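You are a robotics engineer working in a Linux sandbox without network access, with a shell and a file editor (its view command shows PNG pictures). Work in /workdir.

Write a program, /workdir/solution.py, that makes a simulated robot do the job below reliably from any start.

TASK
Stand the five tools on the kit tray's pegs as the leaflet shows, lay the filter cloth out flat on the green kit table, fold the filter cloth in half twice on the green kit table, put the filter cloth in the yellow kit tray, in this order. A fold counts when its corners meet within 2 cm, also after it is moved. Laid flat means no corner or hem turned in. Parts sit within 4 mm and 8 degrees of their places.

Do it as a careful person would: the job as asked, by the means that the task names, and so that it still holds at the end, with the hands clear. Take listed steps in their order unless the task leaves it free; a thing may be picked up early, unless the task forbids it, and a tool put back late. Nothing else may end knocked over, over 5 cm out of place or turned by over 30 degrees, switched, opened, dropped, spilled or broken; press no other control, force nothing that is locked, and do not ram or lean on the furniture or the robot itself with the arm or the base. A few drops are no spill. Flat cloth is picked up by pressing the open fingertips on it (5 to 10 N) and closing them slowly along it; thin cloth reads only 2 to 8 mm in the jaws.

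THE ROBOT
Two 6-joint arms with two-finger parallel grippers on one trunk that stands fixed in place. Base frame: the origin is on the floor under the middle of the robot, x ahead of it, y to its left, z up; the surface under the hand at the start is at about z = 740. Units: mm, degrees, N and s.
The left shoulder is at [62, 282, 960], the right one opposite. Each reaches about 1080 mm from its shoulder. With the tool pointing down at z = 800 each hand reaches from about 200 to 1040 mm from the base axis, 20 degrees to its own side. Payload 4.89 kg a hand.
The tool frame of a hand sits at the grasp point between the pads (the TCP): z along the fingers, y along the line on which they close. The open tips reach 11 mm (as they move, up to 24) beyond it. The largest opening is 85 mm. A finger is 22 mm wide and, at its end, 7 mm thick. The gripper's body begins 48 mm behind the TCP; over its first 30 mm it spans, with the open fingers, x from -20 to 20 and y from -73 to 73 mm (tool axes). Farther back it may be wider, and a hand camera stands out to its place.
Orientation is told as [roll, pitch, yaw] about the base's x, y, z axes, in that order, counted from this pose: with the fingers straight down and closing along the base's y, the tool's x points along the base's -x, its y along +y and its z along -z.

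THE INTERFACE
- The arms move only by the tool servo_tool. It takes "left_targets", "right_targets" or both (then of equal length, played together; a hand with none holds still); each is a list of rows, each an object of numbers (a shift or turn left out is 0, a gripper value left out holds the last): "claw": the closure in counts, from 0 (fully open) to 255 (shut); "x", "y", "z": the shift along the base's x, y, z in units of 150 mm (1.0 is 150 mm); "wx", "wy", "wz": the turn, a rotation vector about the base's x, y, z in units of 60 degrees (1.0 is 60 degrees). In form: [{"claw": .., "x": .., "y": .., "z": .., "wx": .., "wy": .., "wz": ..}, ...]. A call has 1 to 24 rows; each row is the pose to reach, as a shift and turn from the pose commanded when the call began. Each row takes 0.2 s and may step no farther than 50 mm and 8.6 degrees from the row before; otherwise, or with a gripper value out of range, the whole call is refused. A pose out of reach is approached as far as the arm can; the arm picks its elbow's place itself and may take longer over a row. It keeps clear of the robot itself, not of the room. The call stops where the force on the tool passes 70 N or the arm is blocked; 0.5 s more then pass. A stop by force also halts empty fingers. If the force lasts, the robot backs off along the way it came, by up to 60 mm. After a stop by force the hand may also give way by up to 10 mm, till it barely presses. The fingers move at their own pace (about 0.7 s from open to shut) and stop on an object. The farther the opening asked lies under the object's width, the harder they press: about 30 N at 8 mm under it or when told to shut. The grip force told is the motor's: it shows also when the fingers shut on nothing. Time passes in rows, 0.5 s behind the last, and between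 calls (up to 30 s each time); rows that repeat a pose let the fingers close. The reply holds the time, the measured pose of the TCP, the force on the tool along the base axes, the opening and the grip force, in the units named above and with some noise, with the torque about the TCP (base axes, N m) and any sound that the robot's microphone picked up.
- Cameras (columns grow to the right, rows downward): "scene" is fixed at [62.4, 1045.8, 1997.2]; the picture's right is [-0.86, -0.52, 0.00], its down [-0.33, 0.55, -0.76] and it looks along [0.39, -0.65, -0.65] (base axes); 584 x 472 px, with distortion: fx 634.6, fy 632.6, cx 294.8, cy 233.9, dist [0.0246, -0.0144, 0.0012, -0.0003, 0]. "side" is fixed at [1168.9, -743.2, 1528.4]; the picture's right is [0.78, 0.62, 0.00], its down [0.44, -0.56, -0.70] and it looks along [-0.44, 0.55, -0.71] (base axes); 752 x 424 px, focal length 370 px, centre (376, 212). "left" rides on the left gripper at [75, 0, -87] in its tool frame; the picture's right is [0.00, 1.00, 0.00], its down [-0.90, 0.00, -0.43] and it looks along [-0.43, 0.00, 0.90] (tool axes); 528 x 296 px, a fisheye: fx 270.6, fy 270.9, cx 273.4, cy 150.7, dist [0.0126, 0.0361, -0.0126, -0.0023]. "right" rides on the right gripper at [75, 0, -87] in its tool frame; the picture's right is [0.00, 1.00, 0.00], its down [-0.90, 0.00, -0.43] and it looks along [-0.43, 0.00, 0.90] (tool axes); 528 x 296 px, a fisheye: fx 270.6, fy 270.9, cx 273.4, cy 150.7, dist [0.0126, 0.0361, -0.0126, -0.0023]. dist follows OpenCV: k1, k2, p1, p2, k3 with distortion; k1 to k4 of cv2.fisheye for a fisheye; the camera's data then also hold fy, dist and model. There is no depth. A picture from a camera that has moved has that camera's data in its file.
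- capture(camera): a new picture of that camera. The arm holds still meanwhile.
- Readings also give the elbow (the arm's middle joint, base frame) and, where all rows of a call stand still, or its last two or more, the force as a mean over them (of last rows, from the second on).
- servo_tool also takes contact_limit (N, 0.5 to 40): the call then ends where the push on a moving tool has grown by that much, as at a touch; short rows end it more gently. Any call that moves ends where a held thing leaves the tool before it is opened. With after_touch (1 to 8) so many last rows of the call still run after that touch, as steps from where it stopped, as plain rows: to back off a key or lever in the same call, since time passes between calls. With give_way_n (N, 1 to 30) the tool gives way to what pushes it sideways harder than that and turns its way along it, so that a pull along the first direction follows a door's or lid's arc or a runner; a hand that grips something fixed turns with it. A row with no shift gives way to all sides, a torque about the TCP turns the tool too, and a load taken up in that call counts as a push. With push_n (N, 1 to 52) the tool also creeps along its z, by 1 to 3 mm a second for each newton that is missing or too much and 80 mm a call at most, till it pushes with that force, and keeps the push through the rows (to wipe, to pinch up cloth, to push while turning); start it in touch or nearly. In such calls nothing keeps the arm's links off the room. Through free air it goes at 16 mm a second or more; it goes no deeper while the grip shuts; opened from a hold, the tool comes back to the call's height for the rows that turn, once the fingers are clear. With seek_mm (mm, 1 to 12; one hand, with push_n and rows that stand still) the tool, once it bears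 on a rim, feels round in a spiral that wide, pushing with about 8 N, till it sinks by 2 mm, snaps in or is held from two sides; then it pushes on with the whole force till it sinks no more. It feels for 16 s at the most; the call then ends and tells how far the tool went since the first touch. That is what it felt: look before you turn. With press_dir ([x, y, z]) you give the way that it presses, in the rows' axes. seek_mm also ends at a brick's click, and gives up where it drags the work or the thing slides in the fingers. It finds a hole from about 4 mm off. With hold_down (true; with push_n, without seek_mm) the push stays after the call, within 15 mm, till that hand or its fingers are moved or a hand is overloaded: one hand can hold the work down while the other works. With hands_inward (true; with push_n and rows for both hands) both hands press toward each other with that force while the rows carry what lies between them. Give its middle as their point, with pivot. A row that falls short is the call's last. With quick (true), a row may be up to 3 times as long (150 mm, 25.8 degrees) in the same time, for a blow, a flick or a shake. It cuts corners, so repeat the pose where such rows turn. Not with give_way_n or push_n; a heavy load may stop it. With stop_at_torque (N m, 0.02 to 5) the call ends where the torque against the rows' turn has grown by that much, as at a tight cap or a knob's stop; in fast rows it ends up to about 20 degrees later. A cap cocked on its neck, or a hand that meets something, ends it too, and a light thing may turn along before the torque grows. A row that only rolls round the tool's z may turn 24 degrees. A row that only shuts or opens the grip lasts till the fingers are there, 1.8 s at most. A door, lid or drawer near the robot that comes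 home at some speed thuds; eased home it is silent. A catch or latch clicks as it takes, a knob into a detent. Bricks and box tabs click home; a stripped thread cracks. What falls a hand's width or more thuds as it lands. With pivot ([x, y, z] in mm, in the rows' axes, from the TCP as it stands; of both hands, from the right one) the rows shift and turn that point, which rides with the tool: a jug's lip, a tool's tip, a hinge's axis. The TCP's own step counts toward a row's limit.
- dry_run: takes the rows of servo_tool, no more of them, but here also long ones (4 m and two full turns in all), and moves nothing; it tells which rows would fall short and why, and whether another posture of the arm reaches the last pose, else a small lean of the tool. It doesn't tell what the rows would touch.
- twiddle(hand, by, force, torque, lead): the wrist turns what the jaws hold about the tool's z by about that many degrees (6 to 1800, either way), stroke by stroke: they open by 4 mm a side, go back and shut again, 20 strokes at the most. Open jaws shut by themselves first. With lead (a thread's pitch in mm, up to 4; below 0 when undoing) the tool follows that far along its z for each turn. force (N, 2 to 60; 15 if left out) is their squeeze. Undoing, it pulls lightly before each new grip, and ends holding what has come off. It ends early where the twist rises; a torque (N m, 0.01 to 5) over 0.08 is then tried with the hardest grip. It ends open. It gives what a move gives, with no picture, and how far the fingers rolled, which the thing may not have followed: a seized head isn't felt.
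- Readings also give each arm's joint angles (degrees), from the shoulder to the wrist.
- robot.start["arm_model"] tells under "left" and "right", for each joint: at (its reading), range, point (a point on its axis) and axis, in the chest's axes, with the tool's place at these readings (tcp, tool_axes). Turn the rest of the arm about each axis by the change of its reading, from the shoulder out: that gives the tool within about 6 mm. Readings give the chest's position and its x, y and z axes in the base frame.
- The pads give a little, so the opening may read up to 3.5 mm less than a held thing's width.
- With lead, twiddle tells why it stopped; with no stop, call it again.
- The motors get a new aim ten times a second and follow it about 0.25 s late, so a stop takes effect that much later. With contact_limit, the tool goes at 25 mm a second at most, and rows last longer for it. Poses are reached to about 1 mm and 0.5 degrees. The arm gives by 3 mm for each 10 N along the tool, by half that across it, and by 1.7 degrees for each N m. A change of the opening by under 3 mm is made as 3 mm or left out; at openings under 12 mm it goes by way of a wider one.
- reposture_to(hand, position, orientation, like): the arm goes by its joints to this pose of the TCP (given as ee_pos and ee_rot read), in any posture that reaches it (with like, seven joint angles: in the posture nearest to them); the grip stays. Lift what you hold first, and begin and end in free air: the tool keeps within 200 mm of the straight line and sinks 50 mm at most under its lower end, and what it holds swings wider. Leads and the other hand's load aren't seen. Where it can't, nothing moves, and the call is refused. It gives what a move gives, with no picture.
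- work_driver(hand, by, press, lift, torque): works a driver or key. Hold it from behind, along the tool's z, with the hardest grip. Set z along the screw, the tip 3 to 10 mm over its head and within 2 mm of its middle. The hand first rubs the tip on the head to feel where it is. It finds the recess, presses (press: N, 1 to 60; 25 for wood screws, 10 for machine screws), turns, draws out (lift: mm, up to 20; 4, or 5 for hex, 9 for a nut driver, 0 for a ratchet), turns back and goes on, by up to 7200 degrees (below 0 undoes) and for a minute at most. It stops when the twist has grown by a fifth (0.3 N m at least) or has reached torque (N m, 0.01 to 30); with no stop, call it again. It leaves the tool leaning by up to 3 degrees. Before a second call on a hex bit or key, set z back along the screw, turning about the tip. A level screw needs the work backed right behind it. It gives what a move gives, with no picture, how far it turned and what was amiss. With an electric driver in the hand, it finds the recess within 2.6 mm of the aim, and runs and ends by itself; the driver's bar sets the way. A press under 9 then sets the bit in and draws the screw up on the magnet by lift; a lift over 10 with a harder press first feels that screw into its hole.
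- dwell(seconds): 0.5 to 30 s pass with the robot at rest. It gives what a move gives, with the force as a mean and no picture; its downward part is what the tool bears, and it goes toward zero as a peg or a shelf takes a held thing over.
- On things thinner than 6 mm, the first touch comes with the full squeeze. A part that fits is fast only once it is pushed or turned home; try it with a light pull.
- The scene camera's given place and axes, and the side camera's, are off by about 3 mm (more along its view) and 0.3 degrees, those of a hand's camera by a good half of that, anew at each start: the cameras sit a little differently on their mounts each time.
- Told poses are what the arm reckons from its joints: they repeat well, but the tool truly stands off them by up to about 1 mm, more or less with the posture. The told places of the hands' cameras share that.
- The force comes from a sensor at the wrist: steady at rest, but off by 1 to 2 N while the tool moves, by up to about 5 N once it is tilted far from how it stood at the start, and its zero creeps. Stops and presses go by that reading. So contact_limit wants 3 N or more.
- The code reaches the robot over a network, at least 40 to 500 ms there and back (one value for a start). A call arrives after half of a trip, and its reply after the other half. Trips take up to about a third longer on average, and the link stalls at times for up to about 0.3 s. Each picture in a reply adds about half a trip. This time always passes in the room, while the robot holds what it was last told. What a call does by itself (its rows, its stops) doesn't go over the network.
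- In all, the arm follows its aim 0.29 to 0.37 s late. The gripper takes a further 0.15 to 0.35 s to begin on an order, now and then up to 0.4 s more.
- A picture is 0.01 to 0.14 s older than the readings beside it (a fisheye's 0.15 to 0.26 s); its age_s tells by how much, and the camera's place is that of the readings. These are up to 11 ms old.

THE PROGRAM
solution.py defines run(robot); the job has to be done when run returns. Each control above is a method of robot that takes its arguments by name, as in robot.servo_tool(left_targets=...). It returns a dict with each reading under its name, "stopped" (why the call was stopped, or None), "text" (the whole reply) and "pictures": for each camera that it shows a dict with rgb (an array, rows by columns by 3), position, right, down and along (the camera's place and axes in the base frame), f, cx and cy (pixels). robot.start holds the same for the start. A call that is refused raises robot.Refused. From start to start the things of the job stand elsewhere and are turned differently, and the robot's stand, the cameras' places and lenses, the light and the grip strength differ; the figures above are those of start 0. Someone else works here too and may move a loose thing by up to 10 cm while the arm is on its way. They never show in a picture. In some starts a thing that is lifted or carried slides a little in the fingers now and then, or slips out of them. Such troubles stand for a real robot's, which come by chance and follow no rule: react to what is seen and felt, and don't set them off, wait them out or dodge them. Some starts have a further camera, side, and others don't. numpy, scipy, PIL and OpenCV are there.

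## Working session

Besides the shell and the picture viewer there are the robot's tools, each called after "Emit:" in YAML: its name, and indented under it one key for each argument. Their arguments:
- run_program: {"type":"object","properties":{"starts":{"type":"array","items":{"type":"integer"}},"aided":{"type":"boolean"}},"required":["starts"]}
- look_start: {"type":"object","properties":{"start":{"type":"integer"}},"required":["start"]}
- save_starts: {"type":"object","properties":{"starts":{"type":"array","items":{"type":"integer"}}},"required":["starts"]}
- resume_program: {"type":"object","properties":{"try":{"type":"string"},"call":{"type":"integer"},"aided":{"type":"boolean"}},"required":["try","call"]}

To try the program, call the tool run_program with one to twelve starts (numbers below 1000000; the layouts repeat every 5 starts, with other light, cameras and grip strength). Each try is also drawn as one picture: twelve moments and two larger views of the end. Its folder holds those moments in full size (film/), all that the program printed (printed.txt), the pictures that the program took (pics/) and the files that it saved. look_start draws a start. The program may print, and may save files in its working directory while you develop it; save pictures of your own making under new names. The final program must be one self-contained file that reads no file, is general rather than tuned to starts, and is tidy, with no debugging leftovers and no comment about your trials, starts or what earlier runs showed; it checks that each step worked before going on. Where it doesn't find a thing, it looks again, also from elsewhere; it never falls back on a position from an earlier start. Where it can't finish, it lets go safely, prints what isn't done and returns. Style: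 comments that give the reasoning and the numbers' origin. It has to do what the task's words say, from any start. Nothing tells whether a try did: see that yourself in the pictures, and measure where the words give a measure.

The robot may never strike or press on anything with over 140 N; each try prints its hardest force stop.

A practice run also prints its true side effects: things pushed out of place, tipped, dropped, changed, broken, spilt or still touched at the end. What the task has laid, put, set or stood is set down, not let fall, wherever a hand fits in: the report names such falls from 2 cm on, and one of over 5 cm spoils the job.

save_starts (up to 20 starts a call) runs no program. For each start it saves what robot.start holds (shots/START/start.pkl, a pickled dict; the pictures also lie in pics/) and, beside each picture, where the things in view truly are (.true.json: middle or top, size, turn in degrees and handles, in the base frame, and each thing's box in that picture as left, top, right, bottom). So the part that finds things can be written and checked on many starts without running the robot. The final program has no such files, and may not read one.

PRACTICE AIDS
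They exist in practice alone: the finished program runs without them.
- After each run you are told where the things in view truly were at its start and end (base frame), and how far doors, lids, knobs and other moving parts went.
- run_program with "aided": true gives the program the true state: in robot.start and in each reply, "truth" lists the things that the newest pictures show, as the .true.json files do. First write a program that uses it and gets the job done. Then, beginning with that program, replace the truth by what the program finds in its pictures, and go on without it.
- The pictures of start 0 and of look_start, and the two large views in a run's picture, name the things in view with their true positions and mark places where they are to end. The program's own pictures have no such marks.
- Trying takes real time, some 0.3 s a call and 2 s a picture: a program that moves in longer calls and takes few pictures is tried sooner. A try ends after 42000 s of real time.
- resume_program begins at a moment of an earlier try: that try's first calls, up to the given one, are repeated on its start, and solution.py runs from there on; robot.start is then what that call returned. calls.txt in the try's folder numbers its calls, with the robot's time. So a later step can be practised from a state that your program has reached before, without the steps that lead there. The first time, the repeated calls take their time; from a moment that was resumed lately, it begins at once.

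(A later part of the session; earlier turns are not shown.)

Emit:
run_program:
  starts: [22,13]

```text
start 22: the program ran to its end; ended at 1599 s after 683 calls; force stops 0; side effects: none; picture: runs/053_start22/film.png
truly, at the start (base frame, mm): crevice tool middle [762.0, 348.0, 807.0], turned -93.0 degrees; blower cone middle [653.0, 300.0, 792.0], turned -72.0 degrees; dusting brush middle [761.0, 243.0, 778.0], turned -100.0 degrees; stepped adaptor middle [681.0, 186.0, 781.0], turned -104.0 degrees; upholstery tool middle [722.0, 104.0, 777.0], turned -66.0 degrees; filter cloth middle [941.0, 236.0, 777.0], its own corners [[895.0, 232.0, 764.0], [898.0, 140.0, 768.0], [1014.0, 299.0, 787.0], [921.0, 351.0, 744.0]], 18% lying open; green kit table top [965.0, -100.0, 740.0], turned -90.0 degrees; yellow kit tray top [762.0, -425.0, 744.0], turned -90.0 degrees; kit tray middle [805.0, -425.0, 755.0], turned -90.0 degrees
truly, at the end (base frame, mm): crevice tool middle [918.0, -324.0, 811.0], turned -90.0 degrees; blower cone middle [917.0, -368.0, 796.0], turned -48.0 degrees; dusting brush middle [917.0, -423.0, 782.0], turned -53.0 degrees; stepped adaptor middle [917.0, -477.0, 785.0], turned -89.0 degrees; upholstery tool middle [917.0, -522.0, 781.0], turned -88.0 degrees; filter cloth middle [789.0, -47.0, 744.0], its own corners [[966.0, -17.0, 741.0], [919.0, -183.0, 741.0], [593.0, -166.0, 741.0], [655.0, 121.0, 748.0]], 86% lying open; green kit table top [965.0, -100.0, 740.0], turned -90.0 degrees; yellow kit tray top [762.0, -424.0, 744.0], turned -90.0 degrees; kit tray middle [804.0, -424.0, 755.0], turned -90.0 degrees

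start 13: the program ran to its end; ended at 724 s after 278 calls; force stops 0; side effects: none; picture: runs/053_start13/film.png
truly, at the start (base frame, mm): crevice tool middle [823.0, 356.0, 807.0], turned -56.0 degrees; blower cone middle [661.0, 290.0, 792.0], turned -73.0 degrees; dusting brush middle [762.0, 231.0, 778.0], turned -73.0 degrees; stepped adaptor middle [751.0, 127.0, 781.0], turned -116.0 degrees; upholstery tool middle [701.0, 38.0, 777.0], turned -79.0 degrees; filter cloth middle [937.0, 258.0, 779.0], its own corners [[881.0, 214.0, 749.0], [935.0, 151.0, 763.0], [999.0, 293.0, 800.0], [906.0, 338.0, 741.0]], 19% lying open; green kit table top [965.0, -100.0, 740.0], turned -90.0 degrees; yellow kit tray top [762.0, -425.0, 744.0], turned -90.0 degrees; cloth bin middle [932.0, 172.0, 762.0], turned -89.0 degrees
truly, at the end (base frame, mm): crevice tool middle [917.0, -323.0, 811.0], turned -90.0 degrees; blower cone middle [917.0, -367.0, 796.0], turned -63.0 degrees; dusting brush middle [917.0, -421.0, 782.0], turned 20.0 degrees; stepped adaptor middle [918.0, -475.0, 785.0], turned -66.0 degrees; upholstery tool middle [918.0, -521.0, 781.0], turned -88.0 degrees; filter cloth middle [763.0, -425.0, 749.0], its own corners [[855.0, -347.0, 747.0], [850.0, -348.0, 749.0], [714.0, -477.0, 758.0], [850.0, -352.0, 745.0]], 26% lying open; green kit table top [965.0, -100.0, 740.0], turned -90.0 degrees; yellow kit tray top [762.0, -424.0, 744.0], turned -90.0 degrees; kit tray middle [804.0, -423.0, 755.0], turned -90.0 degrees
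```

```bash
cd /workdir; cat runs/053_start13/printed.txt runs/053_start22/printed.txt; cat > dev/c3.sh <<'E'
#!/bin/bash
cat /workdir/runs/$(printf %03d $1)_start$2/log.txt | sed -n '/take_heap/,$p' | grep -E "^#|PIC.*overview|pinch<|draw_free|stopped|leant" | awk '/PIC.*overview/{c++; if(c%2) next; printf "[%s p%s] ",$1,$3; next} {print}' | grep -v -E "pinch<.* g(39|40)\.|corner \[|^[0-9]+ t[0-9/]+ unpinch" | sed 's/array//g; s/ F\[[^]]*\]//g; s/np.float64//g; s/^# plans \(([^)]*)\).*/  plan \1/; s/stopped in row.*: //; s/pinch<take_corners/pinch/' | cut -c1-${W:-140}
E
chmod +x dev/c3.sh; dev/c3.sh 53 13; tail -2 runs/053_start13/log.txt | cut -c1-80
```

```text
# heap bare 0.0
109 t263/359 draw_free<lift_out L [924.1,235.6,436.2] [0,-20,-12] g3.6/41
# bin [929.  171.9   0.1] [ 30.  207.1  -0.1]
# bin [959. 379.   0.] [0. 0. 0.]
[133 p32] # folds 0 excess [-116.1 -148.9] fill 1.008 flaws [1290, 886, 1696, 1369] [728.7 -94.6 104.4]
  plan (2502, [628, -25], [695, -226], -1, 180, None)
138 t333/533 pinch L [679.3,-25.7,25.9] [0,0,-72] g1.5/41 R [736.4,-196.3,27.5] [0,0,-72] g4.1/30
140 t339/576 stretch<lay_open L [702.8,90.1,346.1] [0,0,-90] g1.5/40 R [702.7,-143.2,345.4] [0,0,-90] g3.6/30 TOUCH
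[150 p36] # folds 0 excess [-31.5 -50.1] fill 0.869 flaws [10158, 3406, 69, 795] [722.3 -35.8 142.5]
  plan (1412, [653, 162], [932, -43], 1, 0, 352.0)
155 t383/761 pinch L [629.8,122.7,27.5] [0,-32,-36] g2.7/14 R [893.0,-73.9,26.5] [0,-4,-36] g2.4/41
[165 p40] # folds 0 excess [-29.3 -55.6] fill 0.936 flaws [1409, 198, 104, 950] [711.8 -44.2  95.9]
# draw in [65.  0.] {'left': ([776., 100.]), 'right': ([ 808., -164.])}
[173 p42] # folds 0 excess [-33.2   1.7] fill 0.961 flaws [1280, 68, 95, 911] [741.  -49.5  95.9]
# draw in [65.  0.] {'left': ([836., 104.]), 'right': ([ 866., -164.])}
[181 p44] # folds 0 excess [-33.7   1.6] fill 1.012 flaws [85, 94, 86, 928] [797.5 -47.7  94.4]
# wipe [ 927.9 -214.1] -91 12 0.4270205023548201
# wipe [ 811.  -223.1] -86 17 15.31408596701227
[191 p46] # folds 0 excess [-31.5   0.9] fill 1.011 flaws [95, 82, 113, 910] [798.1 -48.4  94.2]
# wipe [785.2 127.2] 105 14 7.448627748277426
# wipe [ 694.  -232.4] -87 18 7.2488999671390815
[201 p48] # folds 0 excess [-11.5  -1.2] fill 0.993 flaws [2452, 80, 106, 842] [796.  -36.8  94.8]
# wipe [636.3 120.6] 119 31 6.452304218981147
# wipe [927.1 145.1] 0 7 4.028412324153615
[211 p50] # folds 0 excess [2.9 1.2] fill 0.999 flaws [74, 77, 80, 72] [788.2 -20.   92.7]
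214 t562/1177 pinch<fold_once L [658.0,-28.9,26.5] [0,-4,2] g2.4/30 R [913.4,-15.6,26.6] [1,-12,3] g2.4/32
[223 p52] # folds 1 excess [1.7 2.1] fill 0.988 flaws [117, 73, 137, 64] [768.4 -25.6   2.3]
[231 p54] # slid [0.7 1.3 0.5]
[244 p56] # folds 2 excess [6.1 2.9] fill 0.982 flaws [105, 116, 100, 156] [810.6 -90.5  78.9]
[259 p58] # folds 2 excess [1.9 3.6] fill 1.005 flaws [94, 47, 56, 151] [ 766. -422.    0.]
# offs [[0.0, 0.0, -4.5], [-0.5, 0.8, 0.0], [-0.9, 0.2, 0.0], [0.0, -1.0, 0.0], [0.0, -2.5, 5.6]] [(0.85), (0.87), (0.91), (0.74), (0.76)]
# bin [959. 379.   0.] [ -30.  -207.1    0.1]
# bin [929.  171.9   0.1] [0. 0. 0.]
# bin [929.  171.9   0.1] [0. 0. 0.]
278 t723/1547  L [580.4,459.9,250.1] [0,0,0] F[2,1,0] g0.0/33
```

```bash
cd /workdir && dev/c3.sh 53 22 | cut -c1-125; tail -1 runs/053_start22/log.txt | cut -c1-60
```

```text
# heap bare 0.0
106 t217/259 draw_free<lift_out L [948.7,225.2,286.3] [0,-12,-12] g8.2/37 TOUCH
107 t220/269 lead<draw_free L [951.8,225.4,258.4] [0,-10,-12] g8.2/37
# pull [-1.5 -1.3 -4. ] [ 953.7  223.9 1002.9]
# snag [863.6 145.7] [846.  136.  972.9]
108 t224/280 lead<draw_free L [844.4,137.0,256.9] [0,-4,-13] g8.2/37
109 t227/292 draw_free<lift_out L [844.1,136.5,330.1] [0,-4,-13] g0.0/1 the held thing left the tool
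# filter cloth: the cloth has slipped from the fingers
# heap bare 0.0
136 t287/470 draw_free<lift_out L [813.7,149.5,369.8] [0,0,-20] g2.0/37 TOUCH
137 t290/489 lead<draw_free L [815.7,149.7,339.3] [0,0,-20] g2.0/37
# pull [-0.7 -0.1  0.2] [ 813.6  149.5 1086. ]
138 t296/526 draw_free<lift_out L [812.0,150.1,433.2] [0,-4,-19] g2.0/37
# bin [990.4 159.7  26.6] [-31.4 219.3 -26.6]
# bin [959. 382.   0.] [ 0. -3.  0.]
[162 p43] # folds 0 excess [ -77.4 -166.3] fill 0.984 flaws [3532, 222, 975, 696] [756.  -60.9  84.4]
  plan (1812, [688, 34], [679, -191], -1, 180, None)
167 t357/714 pinch L [740.8,23.6,26.7] [0,0,-78] g5.9/12 R [729.7,-185.8,27.1] [0,0,-94] g3.3/37
169 t363/764 stretch<lay_open L [701.0,109.7,344.8] [0,0,-76] g5.0/37 R [701.2,-160.5,346.5] [0,0,-90] g3.3/36 TOUCH
[179 p47] # folds 0 excess [ -27.9 -196.1] fill 1.038 flaws [1696, 1050, 993, 706] [680.9  -1.2  78.6]
  plan (1682, [721, 182], [640, -181], 0, 0, None)
184 t394/912 pinch L [727.0,127.2,27.2] [0,32,-5] g2.0/5 R [664.5,-129.5,26.8] [0,0,-19] g2.6/36
186 t400/944 stretch<lay_open L [711.3,144.3,349.1] [-5,25,3] g0.7/0 R [701.1,-193.2,346.4] [0,0,-8] g2.6/37 TOUCH
# filter cloth: the cloth has slipped from the fingers
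[198 p51] # folds 0 excess [ -63.9 -169.5] fill 1.060 flaws [1999, 945, 1484, 1997] [744.8 -58.5  79.7]
  plan (1988, [670, 132], [649, -157], 0, 180, None)
203 t445/1108 pinch L [690.7,81.6,26.2] [0,0,-158] g2.3/37 R [705.2,-152.8,26.2] [0,0,-87] g1.7/37
205 t452/1140 stretch<lay_open L [700.7,145.0,344.7] [0,0,-163] g2.3/37 R [701.6,-197.0,346.2] [0,0,-91] g1.7/37 TOUCH
[215 p55] # folds 0 excess [ -22.7 -139.6] fill 0.944 flaws [1336, 1749, 4970, 5608] [722.2 -12.6  88.8]
  plan (1913, [826, 58], [614, -172], 0, 0, None)
220 t490/1253 pinch L [772.9,52.1,25.4] [0,-4,-82] g3.3/6 R [669.3,-191.1,27.5] [0,36,-97] g4.0/37
222 t495/1283 stretch<lay_open L [699.2,113.4,345.1] [0,-4,-58] g3.3/6 R [705.2,-176.0,348.5] [0,36,-74] g4.0/37 TOUCH
[231 p59] # folds 0 excess [-12.5 -47.5] fill 0.941 flaws [519, 828, 4056, 1121] [722.1 -35.4  94.6]
# draw in [63.5  0. ] {'left': ([786., 104.]), 'right': ([ 782., -154.])}
[239 p61] # folds 0 excess [-13.2 -19. ] fill 0.967 flaws [76, 1824, 4311, 901] [770.2 -37.2 100.1]
# draw in [33.  0.] {'left': ([846., 104.]), 'right': ([ 854., -152.])}
[247 p63] # folds 0 excess [-15.  -16.8] fill 0.966 flaws [71, 1779, 4273, 1091] [801.9 -36.7 100.5]
# wipe [ 696.7 -227.5] -156 24 3.700028284109425
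# wipe [907.1 154.1] 55 20 1.1312827565856751
[257 p65] # folds 0 excess [-5.4 -6.8] fill 0.973 flaws [75, 62, 3458, 1191] [823.6 -19.2  99.9]
# wipe [ 992.1 -132.8] -23 31 14.2047035163888
[264 p67] # folds 0 excess [-4.7 -4.8] fill 0.997 flaws [75, 76, 652, 1521] [825.8 -19.8  99.6]
  plan (617, [656, 131], [724, -215], -1, 180, 352.0)
269 t610/1540 pinch L [707.8,120.1,25.5] [0,0,-83] g2.3/37 R [767.4,-188.4,26.0] [0,0,-76] g2.6/9
[280 p71] # folds 0 excess [-2.2 -1.8] fill 0.993 flaws [93, 70, 164, 1952] [753.5 -31.8  91.5]
# draw in [20.  0.] {'left': ([838., 110.]), 'right': ([ 868., -176.])}
[288 p73] # folds 0 excess [ 1.4 -2. ] fill 0.996 flaws [75, 54, 193, 1811] [757.3 -29.6  89.4]
# draw in [65.  0.] {'left': ([850., 110.]), 'right': ([ 868., -178.])}
[296 p75] # folds 0 excess [1.3 0.1] fill 0.994 flaws [64, 75, 168, 1888] [804.1 -22.9  84.5]
# wipe [ 931.8 -219.5] -56 6 16.38185340766045
# wipe [966.9 138.9] 24 29 2.706573817664934
[306 p77] # folds 0 excess [ 2.3 -0.9] fill 0.994 flaws [64, 92, 93, 1729] [828.9  -2.5  81.7]
  plan (671, [946, -204], [661, -155], 1, 0, 293.0)
311 t708/1743 pinch L [686.7,-108.2,25.4] [0,0,-9] g2.3/37 R [939.2,-151.8,26.0] [0,-1,-10] g2.3/37
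[322 p81] # folds 0 excess [-38.9   1. ] fill 0.989 flaws [72, 532, 480, 1716] [793.9 -25.    0.7]
# wipe [635.4 119.9] 106 8 7.116410724429028
# wipe [ 639.3 -174. ] -110 6 0.58508442405454
[332 p83] # folds 0 excess [-32.9   0.8] fill 0.985 flaws [73, 646, 515, 1764] [790.5 -24.6   0.7]
# wipe [ 952.  -169.4] -55 28 16.143269872430775
# wipe [614.5 -26.9] -176 31 3.1259922060450522
[342 p85] # folds 0 excess [3.4 0.4] fill 0.991 flaws [85, 1707, 89, 76] [799.  -45.1 177.8]
  plan (940, [631, 107], [616, -185], -1, 180, 293.0)
347 t803/1936 pinch L [683.0,86.1,25.6] [0,0,-93] g2.3/37 R [665.4,-171.9,26.1] [0,0,-91] g2.6/13
[358 p89] # folds 0 excess [-39.9   1.5] fill 0.989 flaws [76, 554, 396, 1612] [794.4 -23.3   0.5]
# wipe [637.  122.5] 109 9 6.9951204421744855
# wipe [ 639.6 -171.9] -114 7 0.3701488864186246
[368 p91] # folds 0 excess [-32.4   1.9] fill 0.989 flaws [73, 672, 524, 1748] [791.3 -23.6   0.5]
# wipe [ 952.4 -169.6] -54 28 16.218279292728482
# wipe [615.3 -25.1] -171 26 2.8718727131522614
[378 p93] # folds 0 excess [0.2 2. ] fill 0.990 flaws [82, 1774, 82, 59] [795.5 -44.  178.3]
  plan (1199, [631, 107], [975, 96], 1, 0, 352.0)
383 t903/2109 pinch L [930.7,92.5,27.4] [0,-28,-91] g2.0/37 R [921.4,-161.3,27.8] [0,16,-91] g3.3/35
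385 t907/2127 stretch<lay_open L [698.8,111.2,347.6] [0,-28,-89] g2.0/36 R [699.6,-157.0,349.2] [0,16,-90] g3.3/35 TOUCH
[394 p97] # folds 0 excess [-58. -37.] fill 0.980 flaws [35, 110, 1698, 82] [731. -36.  90.]
# draw in [65.  0.] {'left': ([826.,  76.]), 'right': ([ 810., -142.])}
[402 p99] # folds 0 excess [-37.8   2. ] fill 0.984 flaws [25, 1574, 95, 82] [761.1 -38.8 181.1]
# draw in [53.  0.] {'left': ([884.,  76.]), 'right': ([ 874., -144.])}
[410 p101] # folds 0 excess [5.9 2.3] fill 0.984 flaws [79, 150, 69, 1434] [782.  -41.    2.4]
# wipe [596.9  98.9] 155 11 4.68959513101245
# wipe [ 967.  -180.9] -43 25 7.17236495288714
[420 p103] # folds 0 excess [3.2 3. ] fill 0.994 flaws [95, 62, 85, 1249] [813.  -68.2   2.2]
  plan (1033, [635, 72], [986, 87], 1, 0, 352.0)
425 t1004/2305 pinch L [968.3,41.7,26.4] [0,-16,1] g4.0/11 R [655.0,25.8,26.0] [0,0,3] g2.6/6
[436 p107] # folds 0 excess [  3.8 -12.2] fill 0.937 flaws [1213, 58, 71, 1591] [731.9 -17.6  96.1]
# draw in [24.5  0. ] {'left': ([808., 130.]), 'right': ([ 852., -148.])}
[444 p109] # folds 0 excess [ 3.7 -6.7] fill 0.963 flaws [324, 41, 88, 1590] [742.1 -13.3  92.5]
# draw in [65.  0.] {'left': ([830., 130.]), 'right': ([ 858., -150.])}
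[452 p111] # folds 0 excess [3.9 2. ] fill 0.991 flaws [134, 71, 103, 1654] [781.7  -3.3  86.9]
# wipe [938.8 166.2] 37 27 2.081435002414216
[459 p113] # folds 0 excess [3.9 1. ] fill 0.991 flaws [103, 53, 90, 1522] [795.2   7.9  86. ]
  plan (1677, [661, 197], [644, -160], -1, 180, 352.0)
464 t1095/2474 pinch L [712.0,176.3,25.3] [0,0,-92] g2.3/37 R [692.8,-145.6,26.1] [0,0,-91] g2.3/16
[475 p117] # folds 0 excess [  0.6 -12.7] fill 0.931 flaws [1023, 44, 96, 1646] [729.4 -19.4  94.1]
# draw in [34.  0.] {'left': ([810., 124.]), 'right': ([ 844., -152.])}
[483 p119] # folds 0 excess [  6. -17.] fill 0.981 flaws [50, 26, 94, 1770] [743. -14.  90.]
# draw in [65.  0.] {'left': ([826., 128.]), 'right': ([ 848., -158.])}
[491 p121] # folds 0 excess [5.6 3.4] fill 0.991 flaws [90, 91, 106, 1670] [781.8  -7.6  86.1]
# wipe [941.9 160.6] 38 27 2.0062991165242994
[498 p123] # folds 0 excess [5.7 1.7] fill 0.992 flaws [105, 77, 121, 1747] [798.7   7.8  85.1]
  plan (1699, [929, -184], [642, -158], 1, 0, 293.0)
503 t1184/2664 pinch L [664.6,-110.8,25.5] [0,0,-4] g2.3/15 R [919.1,-133.7,26.0] [0,0,-7] g2.3/13
[514 p127] # folds 0 excess [-29.7   1.1] fill 1.001 flaws [154, 65, 141, 1676] [785.9 -24.    0. ]
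# wipe [949.  122.9] 38 5 6.043425845138527
# wipe [ 947.1 -171. ] -50 28 16.43589863423275
[524 p129] # folds 0 excess [0.2 4. ] fill 0.992 flaws [125, 1614, 151, 51] [798.3 -47.4 178.4]
  plan (1928, [631, 104], [615, -188], -1, 180, 293.0)
529 t1248/2820 pinch L [681.0,82.7,25.5] [0,0,-94] g2.3/16 R [666.5,-176.0,25.7] [0,0,-93] g2.6/14
[540 p133] # folds 0 excess [-32.3   3. ] fill 0.994 flaws [164, 1682, 101, 88] [788.4 -26.5 179.2]
# wipe [ 624.8 -174.3] -123 6 0.00023506516466511587
# wipe [ 946.2 -176.6] -50 27 16.427643247933954
[550 p135] # folds 0 excess [-26.1   3.7] fill 0.996 flaws [83, 1695, 102, 83] [790.2 -32.  178.7]
# wipe [968.9  81. ] -5 8 28.186926299876674
# wipe [617.   89.2] -177 13 3.4776611251411276
[560 p137] # folds 0 excess [-28.1   3.9] fill 0.998 flaws [99, 1667, 150, 79] [791.  -31.4 178.4]
# wipe [967.  -36.3] 0 14 25.272057973787
# wipe [615.1 -26.5] 176 14 3.3753714818006446
[570 p139] # folds 0 excess [-20.1   3.5] fill 0.995 flaws [76, 1633, 175, 105] [799.3 -33.  178.3]
  plan (2142, [969, 108], [952, -178], 1, 0, 293.0)
575 t1363/3065 pinch L [922.6,100.7,27.4] [0,-20,-90] g2.0/37 R [905.7,-166.0,28.5] [0,20,-94] g0.0/30
# filter cloth: the pinch has missed the cloth
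[587 p147] # folds 0 excess [-22.5   3.5] fill 0.988 flaws [92, 2575, 103, 103] [797.8 -31.1 177.6]
  plan (2332, [969, 108], [622, -167], 0, 0, None)
592 t1394/3126 pinch L [923.0,82.3,27.1] [0,-32,-49] g2.0/37 R [669.4,-140.6,26.6] [0,4,-55] g2.6/4
[602 p151] # folds 0 excess [   7.6 -124.3] fill 0.946 flaws [6434, 7826, 556, 1096] [803.5 -36.6  85.8]
  plan (2862, [885, 186], [859, -240], 0, 0, None)
607 t1435/3255 pinch L [886.4,131.0,26.2] [0,8,-4] g7.9/36 R [834.0,-187.5,27.9] [0,-16,19] g4.3/6
[617 p155] # folds 0 excess [  25.9 -144.3] fill 0.960 flaws [5447, 8334, 607, 1092] [840.5 -40.8  90.6]
  plan (2915, [704, -47], [897, -249], -1, 180, 293.0)
622 t1470/3373 pinch L [754.1,-24.0,26.6] [0,0,-46] g5.6/5 R [920.3,-199.8,25.9] [0,0,-40] g2.6/12
624 t1477/3402 stretch<lay_open L [701.2,110.1,345.7] [0,0,-89] g2.3/37 R [702.0,-161.5,345.8] [0,0,-84] g2.6/12 TOUCH
[634 p159] # folds 0 excess [-20.1  -2. ] fill 0.955 flaws [1038, 682, 196, 214] [758.  -29.9 174.4]
# draw in [34.5  0. ] {'left': ([902.,  68.]), 'right': ([ 872., -152.])}
[642 p161] # folds 0 excess [-1.1  1.7] fill 0.976 flaws [419, 875, 108, 111] [774.5 -33.3 175.8]
# draw in [20.  0.] {'left': ([928.,  66.]), 'right': ([ 898., -152.])}
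[650 p163] # folds 0 excess [0.3 1.9] fill 0.994 flaws [128, 856, 126, 69] [784.7 -36.  176.5]
# wipe [ 951.4 -194.1] -44 18 7.129369377862824
[657 p165] # folds 0 excess [0.  1.6] fill 0.994 flaws [165, 732, 117, 95] [784.3 -35.6 176.4]
# wipe [ 599.3 -171.4] -159 8 1.7584838412172232
# offs [[0.2, 0.8, -7.9], [-0.5, 1.9, 0.0], [0.0, 0.0, 0.0], [0.0, -1.0, 0.0], [-0.2, -1.8, 3.8]] [(0.83), (0.87), (0.94), (0
# bin [959. 382.   0.] [  31.4 -222.3   26.6]
# bin [990.4 159.7  26.6] [0. 0. 0.]
# not done: the filter cloth is not seen folded in the tray
# not done: the filter cloth is not seen folded in the tray
```

```bash
cd /workdir; ls; ls src dev; wc -l src/*.py
```

```text
__pycache__
dev
old
pics
runs
shots
solution.py
src
start0
tmp
dev:
base0.py
c2.sh
c3.sh
cl.sh
dbg.py
ed.py
ev.py
exp.py
ik.py
m.py
m2.py
m3.py
m4.py
mk.sh
mock.py
mont.py
show.py
snag.py
t_cls.py
t_find.py
util.py
whole.sh
zoom.py

src:
10_base.py
20_vision.py
30_world.py
40_tools.py
45_outline.py
50_cloth.py
55_clothwork.py
60_run.py
   288 src/10_base.py
   227 src/20_vision.py
   402 src/30_world.py
   361 src/40_tools.py
   116 src/45_outline.py
   274 src/50_cloth.py
   439 src/55_clothwork.py
    38 src/60_run.py
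  2145 total
```

```bash
cd /workdir; cat src/50_cloth.py
```

```text
# --------------------------------------------------------------------------
# Handling cloth: pinching it up, leading it through the air and laying it down.
# --------------------------------------------------------------------------
# A pinch draws this much cloth up into a ridge.  Its outer finger stands just inside the hem, 8 mm, since a
# finger that comes from outside rides over the cloth; and half its width and 5 mm from the side.
SPAN, HEM, INSET = 40.0, 48.0, 16.0
# From this height, at which a pinched hem is still clear of the table, the hands go down and back as far.
SWEEP = 34.0
# A layer of cloth reads 1.2 mm in the jaws, four of them 3 mm or more.
ONE_LAYER, TWO_LAYERS, FOUR_LAYERS = 0.7, 1.4, 2.5
# At the table's edge the tips come this near to it, and draw back by this much as they close.
EDGE_GAP, EDGE_RETREAT = 5.0, 4.0
# The wrist's end stop lets the hands lean by 70 degrees there; the opening clears a fold's loop, 25 mm high.
EDGE_LEAN, EDGE_OPENING = 60.0, 66.0
# Cloth that is caught on the bin comes off under about 16 N; the bin, held halfway along, then needs twice that.
TUG, STEADYING = 18.0, 48.0


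def around(box, by):
    """The points that lie so far outside a box's walls."""
    return CELLS[np.abs(box_distance(box.place, box.half, CELLS) - by) < CELL / 2]


class ClothHands:
    def __init__(self, bench):
        self.bench = bench
        self.rig = bench.rig
        # For each hand that holds cloth: the point between its fingertips, and its rotation.
        self.held = {}
        # Whether the finger next to the cloth's edge is the one on the tool's +y (1) or -y (-1).
        self.outer = {}

    def holds(self, hand):
        """Fingers that have lost the cloth may stay a little apart, but no longer squeeze."""
        return self.rig.gap(hand) > ONE_LAYER and self.rig.squeeze(hand) > 1.5

    def plan_grips(self, wishes, span=SPAN, turn=0.0, pivot=None):
        """Cost and rotations of the best way to pinch at {hand: (spot, outer finger's bearing)}.

        The hands may have to `turn` together afterwards, with their middle over `pivot`.
        They lean only about the line on which the fingers close, so that both tips bear on the cloth.
        """
        obstacles = self.bench.obstacles()
        middle = above(np.mean([spot for spot, _ in wishes.values()], axis=0), 0)
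        stages = [(middle, yawed(0))] + [(above(pivot, 0), yawed(share * turn)) for share in (0, 0.2, 0.5, 1) if turn]
        options = []
        for hand, (spot, way) in wishes.items():
            options.append([])
            for yaw, lean in itertools.product((way - 90, way + 90), range(-36, 37, 4)):
                pos, rot = tips_at(above(spot + span / 2 * heading(way), 0), facing(yaw, lean), span)
                roll = wrap(yaw - outward(hand, spot) - 10 * SIDE[hand])
                roll = max(abs(roll), abs(roll + turn))
                room = clearance(obstacles, *hand_spheres(pos, rot, span))
                # In the end the camera had better stand out to the left, away from the tools.
                cost = abs(lean) + 0.05 * roll + 200 * (roll > 150) + 5 * max(15 - room, 0) + 15 * (wrap(yaw + turn) > 0)
                if room > 4 and reach_margin(hand, pos + 50 * UP, rot) > 6:
                    options[-1].append((cost, rot, [(at + turned.apply(pos - middle), turned * rot) for at, turned in stages]))
        for choice in sorted(itertools.product(*options), key=lambda choice: sum(grip[0] for grip in choice))[:500]:
            if len(choice) == 1 or all(arms_apart(*poses) > 16 for poses in zip(choice[0][2], choice[1][2])):
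                return sum(grip[0] for grip in choice), {hand: grip[1] for hand, grip in zip(wishes, choice)}
        return np.inf, None

    def pinch(self, spots, rots, ways=None):
        """Press open fingertips on the cloth and close them on the spots.

        With `ways`, the outer fingers' bearings, the inner fingers stand still and only the hem is drawn in.
        """
        def pose(hand, height, gap):
            back = 0.0 if ways is None else gap / 2 * heading(ways[hand])
            return tips_at(above(spots[hand] + back, height + self.bench.floor(spots[hand])), rots[hand], SPAN)
        stopped = self.rig.follow({hand: [pose(hand, 45, SPAN), pose(hand, 7, SPAN)] for hand in spots}, gap=SPAN)
        if stopped:
            raise Trouble(stopped)
        gaps = [SPAN, SPAN, *np.linspace(SPAN, 0, 6 if ways is None else 7)[1:]]
        # The fingers lag the arm by about a row.
        rows = list(zip([SPAN] + gaps, gaps + [0.0] * (ways is not None)))
        stopped = self.rig.play({hand: [(*pose(hand, 7, before), gap) for before, gap in rows] for hand in spots},
                                push_n=7.0, press_dir=[0, 0, -1])
        for hand, spot in spots.items():
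            self.held[hand] = (above(spot, 3 + self.bench.floor(spot)), rots[hand])
            self.outer[hand] = 1.0 if ways is None else np.sign(tool_axes(rots[hand])[:2, 1] @ heading(ways[hand]))
        if stopped or min(map(self.rig.gap, spots)) < ONE_LAYER:
            raise Trouble(stopped or "the pinch has missed the cloth")

    def take_edge(self, spots, rots, least):
        """Take cloth that droops over the table's edge by its faces: the lower finger lifts it, the upper comes down on it.

        `rots` are the hands' rotations before they lean, with the fingers closing across the edge.
        """
        rig = self.rig
        leaning = {hand: facing(0, EDGE_LEAN) * rot for hand, rot in rots.items()}

        def pose(hand, back, height, gap=EDGE_OPENING):
            """By where the lower fingertip is."""
            _, across, along = tool_axes(leaning[hand]).T
            tip = above(spots[hand] - (back, 0), height)
            return tip + gap / 2 * np.sign(across[2]) * across - tip_reach(gap) * along, leaning[hand]
        ways = {hand: [(above(spot - (75, 0), 130), rots[hand]), pose(hand, 50, -26)] for hand, spot in spots.items()}
        self.bench.travel({hand: way[0] for hand, way in ways.items()}, EDGE_OPENING)
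        # The lower finger draws back a little as it rises, as the cloth's edge does; else it would ruck up the lowest layer.
        shares = np.clip(np.arange(-1, 17) / 15, 0, 1)
        stopped = (rig.follow(ways)
                   or rig.follow({hand: [pose(hand, 0, -26)] for hand in spots}, speed=90)
                   or rig.play({hand: [(*pose(hand, EDGE_RETREAT * before, 29 * before - 26, EDGE_OPENING * (1 - before)), EDGE_OPENING * (1 - share))
                                       for before, share in zip(shares, shares[1:])] for hand in spots}))
        if stopped or min(map(rig.gap, spots)) < least:
            rig.jaws({hand: 40.0 for hand in spots})
            rig.follow({hand: way[::-1] for hand, way in ways.items()})
            raise Trouble(stopped or "the fingers have missed the cloth at the table's edge")
        self.held = {hand: (above(spot - (EDGE_RETREAT, 0), -3), leaning[hand]) for hand, spot in spots.items()}

    def lift_out(self, cells):
        """Lift the cloth, which covers these cells, out of the bin, while the other hand holds that down by its rim."""
        box = self.bench.bin
        (hand, (point, _)), = self.held.items()
        other = OTHER[hand]
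        press = min(around(box, -5), key=lambda at: dist(at, point[:2] + (-60, 120 * SIDE[other]))
                    - 3 * min(np.linalg.norm(cells - at, axis=1).min(), 30))
        # The hand leans away from the other one and bears on an edge of its tips; open, they would fold.
        way = outward(other, press) - 20 * SIDE[other]
        pose = reaching(other, above(press + 10 * heading(way), box.height + 5), facing(way, 30))
        self.bench.travel({other: pose}, 0.0, lowest=130)
        self.rig.play({other: [(*pose, None)] * 5}, push_n=STEADYING, press_dir=[0, 0, -1], hold_down=True)
        try:
            self.draw_free(hand)
        finally:
            # The first 30 mm only take the press off.
            self.rig.play({other: [(self.rig.pos(other) + rise * UP, pose[1], None) for rise in (30, 60)]})

    def draw_free(self, hand):
        """The cloth may be caught on a wall.  Its pull then tells where, and it is drawn off upward from outside that wall."""
        rig, box = self.rig, self.bench.bin
        point, rot = self.held[hand]
        limit = TUG / 2
        for _ in range(6):
            way = [reaching(hand, at, rot) for at in np.linspace(point, above(point, 410), 8)[1:]]
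            stopped = rig.follow({hand: way}, contact_limit=limit)
            self.held[hand] = point, _ = rig.tips(hand), rot
            if not self.holds(hand):
                raise Trouble("the cloth has slipped from the fingers")
            if not stopped:
                return
            taut = rig.steady_force(hand)
            self.lead({hand: (point - 30 * UP, rot)})
            pull = taut - rig.steady_force(hand)
            print("pull", pull, point)  # DBG
            if pull[2] < -2:
                snag = (point + pull * (TABLE_Z + box.height / 2 - point[2]) / pull[2])[:2]
                overs = (np.r_[at, point[2] - 30] for at in sorted(around(box, 30), key=lambda at: dist(at, snag)))
                over = next(at for at in overs if arms_apart(**{**rig.aim, hand: reaching(hand, at, rot)}) > 12)
                print("snag", snag, over)  # DBG
                self.lead({hand: (over, rot)})
                limit = TUG
            point, _ = self.held[hand]
        raise Beyond("the cloth is caught in its bin")

    def middle(self):
        return np.mean([point[:2] for point, _ in self.held.values()], axis=0)

    def station(self, middle, height, across=None, rots=None):
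        """The holding hands about a middle, as far apart as they are; `across` is the bearing from right to left."""
        half = np.zeros(2) if len(self.held) == 1 else (self.held["left"][0] - self.held["right"][0])[:2] / 2
        half = half if across is None else np.linalg.norm(half) * heading(across)
        return {hand: (above(middle + SIDE[hand] * half, height), (rots or {}).get(hand, rot))
                for hand, (_, rot) in self.held.items()}

    def lead(self, *stations, speed=200.0):
        """Take the cloth through some stations; two hands swing round each other and so keep it taut."""
        paths = {hand: [] for hand in self.held}
        for goal in stations:
            first, last = (np.array([station[hand][0] for hand in paths]) for station in (self.held, goal))
            turn = max(np.degrees((goal[hand][1] * self.held[hand][1].inv()).magnitude()) for hand in paths)
            count = 1 + int(max(np.linalg.norm(last - first, axis=1).max() / (0.2 * speed), turn / 7.5))
            for share in np.arange(1, count + 1) / count:
                points = first + (last - first) * share
                if len(paths) == 2:
                    width = dist(*first) + (dist(*last) - dist(*first)) * share
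                    points = points.mean(axis=0) + (points - points.mean(axis=0)) * width / dist(*points)
                for hand, point in zip(paths, points):
                    paths[hand].append(reaching(hand, point, between(self.held[hand], goal[hand], share)[1]))
            self.held = dict(goal)
        stopped = self.rig.follow(paths, speed=245, gap=0.0)
        if stopped or not all(map(self.holds, paths)):
            raise Trouble(stopped or "the cloth has slipped from the fingers")

    def width(self):
        return dist(self.held["left"][0], self.held["right"][0])

    def stretch(self, most):
        """Draw the hands apart until the cloth pulls back."""
        across = unit(self.held["left"][0] - self.held["right"][0])
        before, step = dist(*map(self.rig.pos, HANDS)), (most - self.width()) / 2 * across
        self.rig.follow({hand: [(self.rig.aim[hand][0] + SIDE[hand] * step, self.rig.aim[hand][1])] for hand in HANDS},
                        speed=20, contact_limit=3.5)
        # The stop comes a little late, by some 3 mm for each hand.
        gained = (dist(*map(self.rig.pos, HANDS)) - before) / 2 - 3
        self.held = {hand: (point + SIDE[hand] * gained * across, rot) for hand, (point, rot) in self.held.items()}

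    def touch_down(self, way, end, hanging, rots=None, low=10.0, flatter=1.0):
        """Lay hanging cloth out toward a bearing.

        The hands go ahead faster than they sink, which sweeps the lower edge back before it can tuck under.
        """
        steps = ((hanging + 52, hanging + 25), (hanging - 8, hanging - 14), (24, low + 13), (0, low))
        stations = [self.station(end - flatter * back * heading(way), height, rots=rots) for back, height in steps]
        height = max(min(hanging + 30, 330), *(point[2] - TABLE_Z for point, _ in self.held.values()))
        self.lead(self.station(self.middle(), height), stations[0])
        self.lead(*stations[1:], speed=170)

    def rise(self, hands, by=55.0):
        for hand in hands:
            self.held.pop(hand, None)
        poses = {hand: (self.rig.aim[hand][0] + by * UP, self.rig.aim[hand][1]) for hand in hands}
        self.rig.follow({hand: [(pos, within_reach(hand, pos, rot))] for hand, (pos, rot) in poses.items()})

    def release(self, *hands):
        self.rig.jaws({hand: 55.0 for hand in hands})
        self.rise(hands, 70.0)

    def unpinch(self, draw=(0.0, 0.0), span=SPAN + 4):
        """Undo a pinch: the fingers open while they press, which smooths the ridge out, and may then draw the cloth on."""
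        gaps = [None, None, *np.linspace(0, span, 1 + int(span / 7))[1:], span]
        rows = {}
        for hand in self.held:
            pos, rot = self.rig.aim[hand]
            out = np.r_[unit(self.outer[hand] * tool_axes(rot)[:2, 1]), 0.0]
            rows[hand] = [(pos + out * (before or 0.0) / 2, rot, gap) for before, gap in zip([0.0] + gaps, gaps)]
            rows[hand] += [(pos + out * span / 2 + share * np.r_[draw, 0.0], rot, span) for share in (0.3, 0.7, 1.0) if any(draw)]
        self.rig.play(rows, push_n=5.0, press_dir=[0, 0, -1])
        self.rise(list(rows))

    def settle(self, way):
        """End a laying toward a bearing.

        The pinched hem hangs straight down.  A short way back sweeps it outward, and then the slack is drawn out.
        """
        self.lead(self.station(self.middle() - SWEEP * heading(way), 5), speed=80)
        self.unpinch(draw=(SWEEP + 6) * heading(way))

    def wipe(self, hand, spot, way, rot, length):
        """One finger holds the cloth down.  The other, just clear of it, turns back what lies in its way and presses that flat."""
        def pose(gap, clear=1.5):
            tilted = facing(0, np.degrees(np.arctan2(clear, gap + 7)), way) * rot
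            return tips_at(above(spot + gap / 2 * heading(way), 6), tilted, min(gap, SPAN))
        gaps = [12.0] * 2 + [*np.linspace(12, length, int(length / 6))] + [length]
        self.bench.travel_alone(hand, *pose(gaps[0]), gap=gaps[0])
        rows = [(*pose(before), gap) for before, gap in zip(gaps[:1] + gaps, gaps)] + [(*pose(length, -1.0), length)] * 4
        self.rig.play({hand: rows}, push_n=5.0, press_dir=[0, 0, -1])
        self.rise([hand])

    def sweep_off(self, way):
        """Let go of a fold; the rear finger pushes it over, so that it falls ahead and not back on the cloth."""
        self.rig.jaws({hand: 22.0 for hand in self.held})
        ahead = np.r_[42 * heading(way), 3.0]
        self.rig.follow({hand: [reaching(hand, point + ahead + rise * UP, rot) for rise in (0, 45)]
                         for hand, (point, rot) in self.held.items()}, speed=150)
        self.held = {}

    def slide(self, spots, by, rots, gap=0.0, turn=0.0):
        """Press fingertips on the cloth, draw it over the table and turn it about their middle."""
        middle = np.mean(list(spots.values()), axis=0)
        shares = np.r_[0.0, 0.0, np.linspace(0, 1, 2 + min(int(max(np.linalg.norm(by) / 12, abs(turn) / 4)), 19)), 1.0]
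        rows = {}
        for hand, spot in spots.items():
            turns = [yawed(share * turn) for share in shares]
            points = [above(middle + share * by, 10) + turned.apply([*(spot - middle), 0]) for share, turned in zip(shares, turns)]
            # The hand leans throughout by as much as the farthest point asks.
            far, turned = max(zip(points, turns), key=lambda pair: dist(pair[0], arm_base(hand)))
            rot = turned.inv() * reaching(hand, far + 40 * UP, turned * rots[hand])[1]
            rows[hand] = [(*tips_at(point, turned * rot, gap), None) for point, turned in zip(points, turns)]
        self.bench.travel({hand: poses[0][:2] for hand, poses in rows.items()}, gap)
        self.rig.play(rows, push_n=5.0, press_dir=[0, 0, -1])
        self.rise(list(rows))
```

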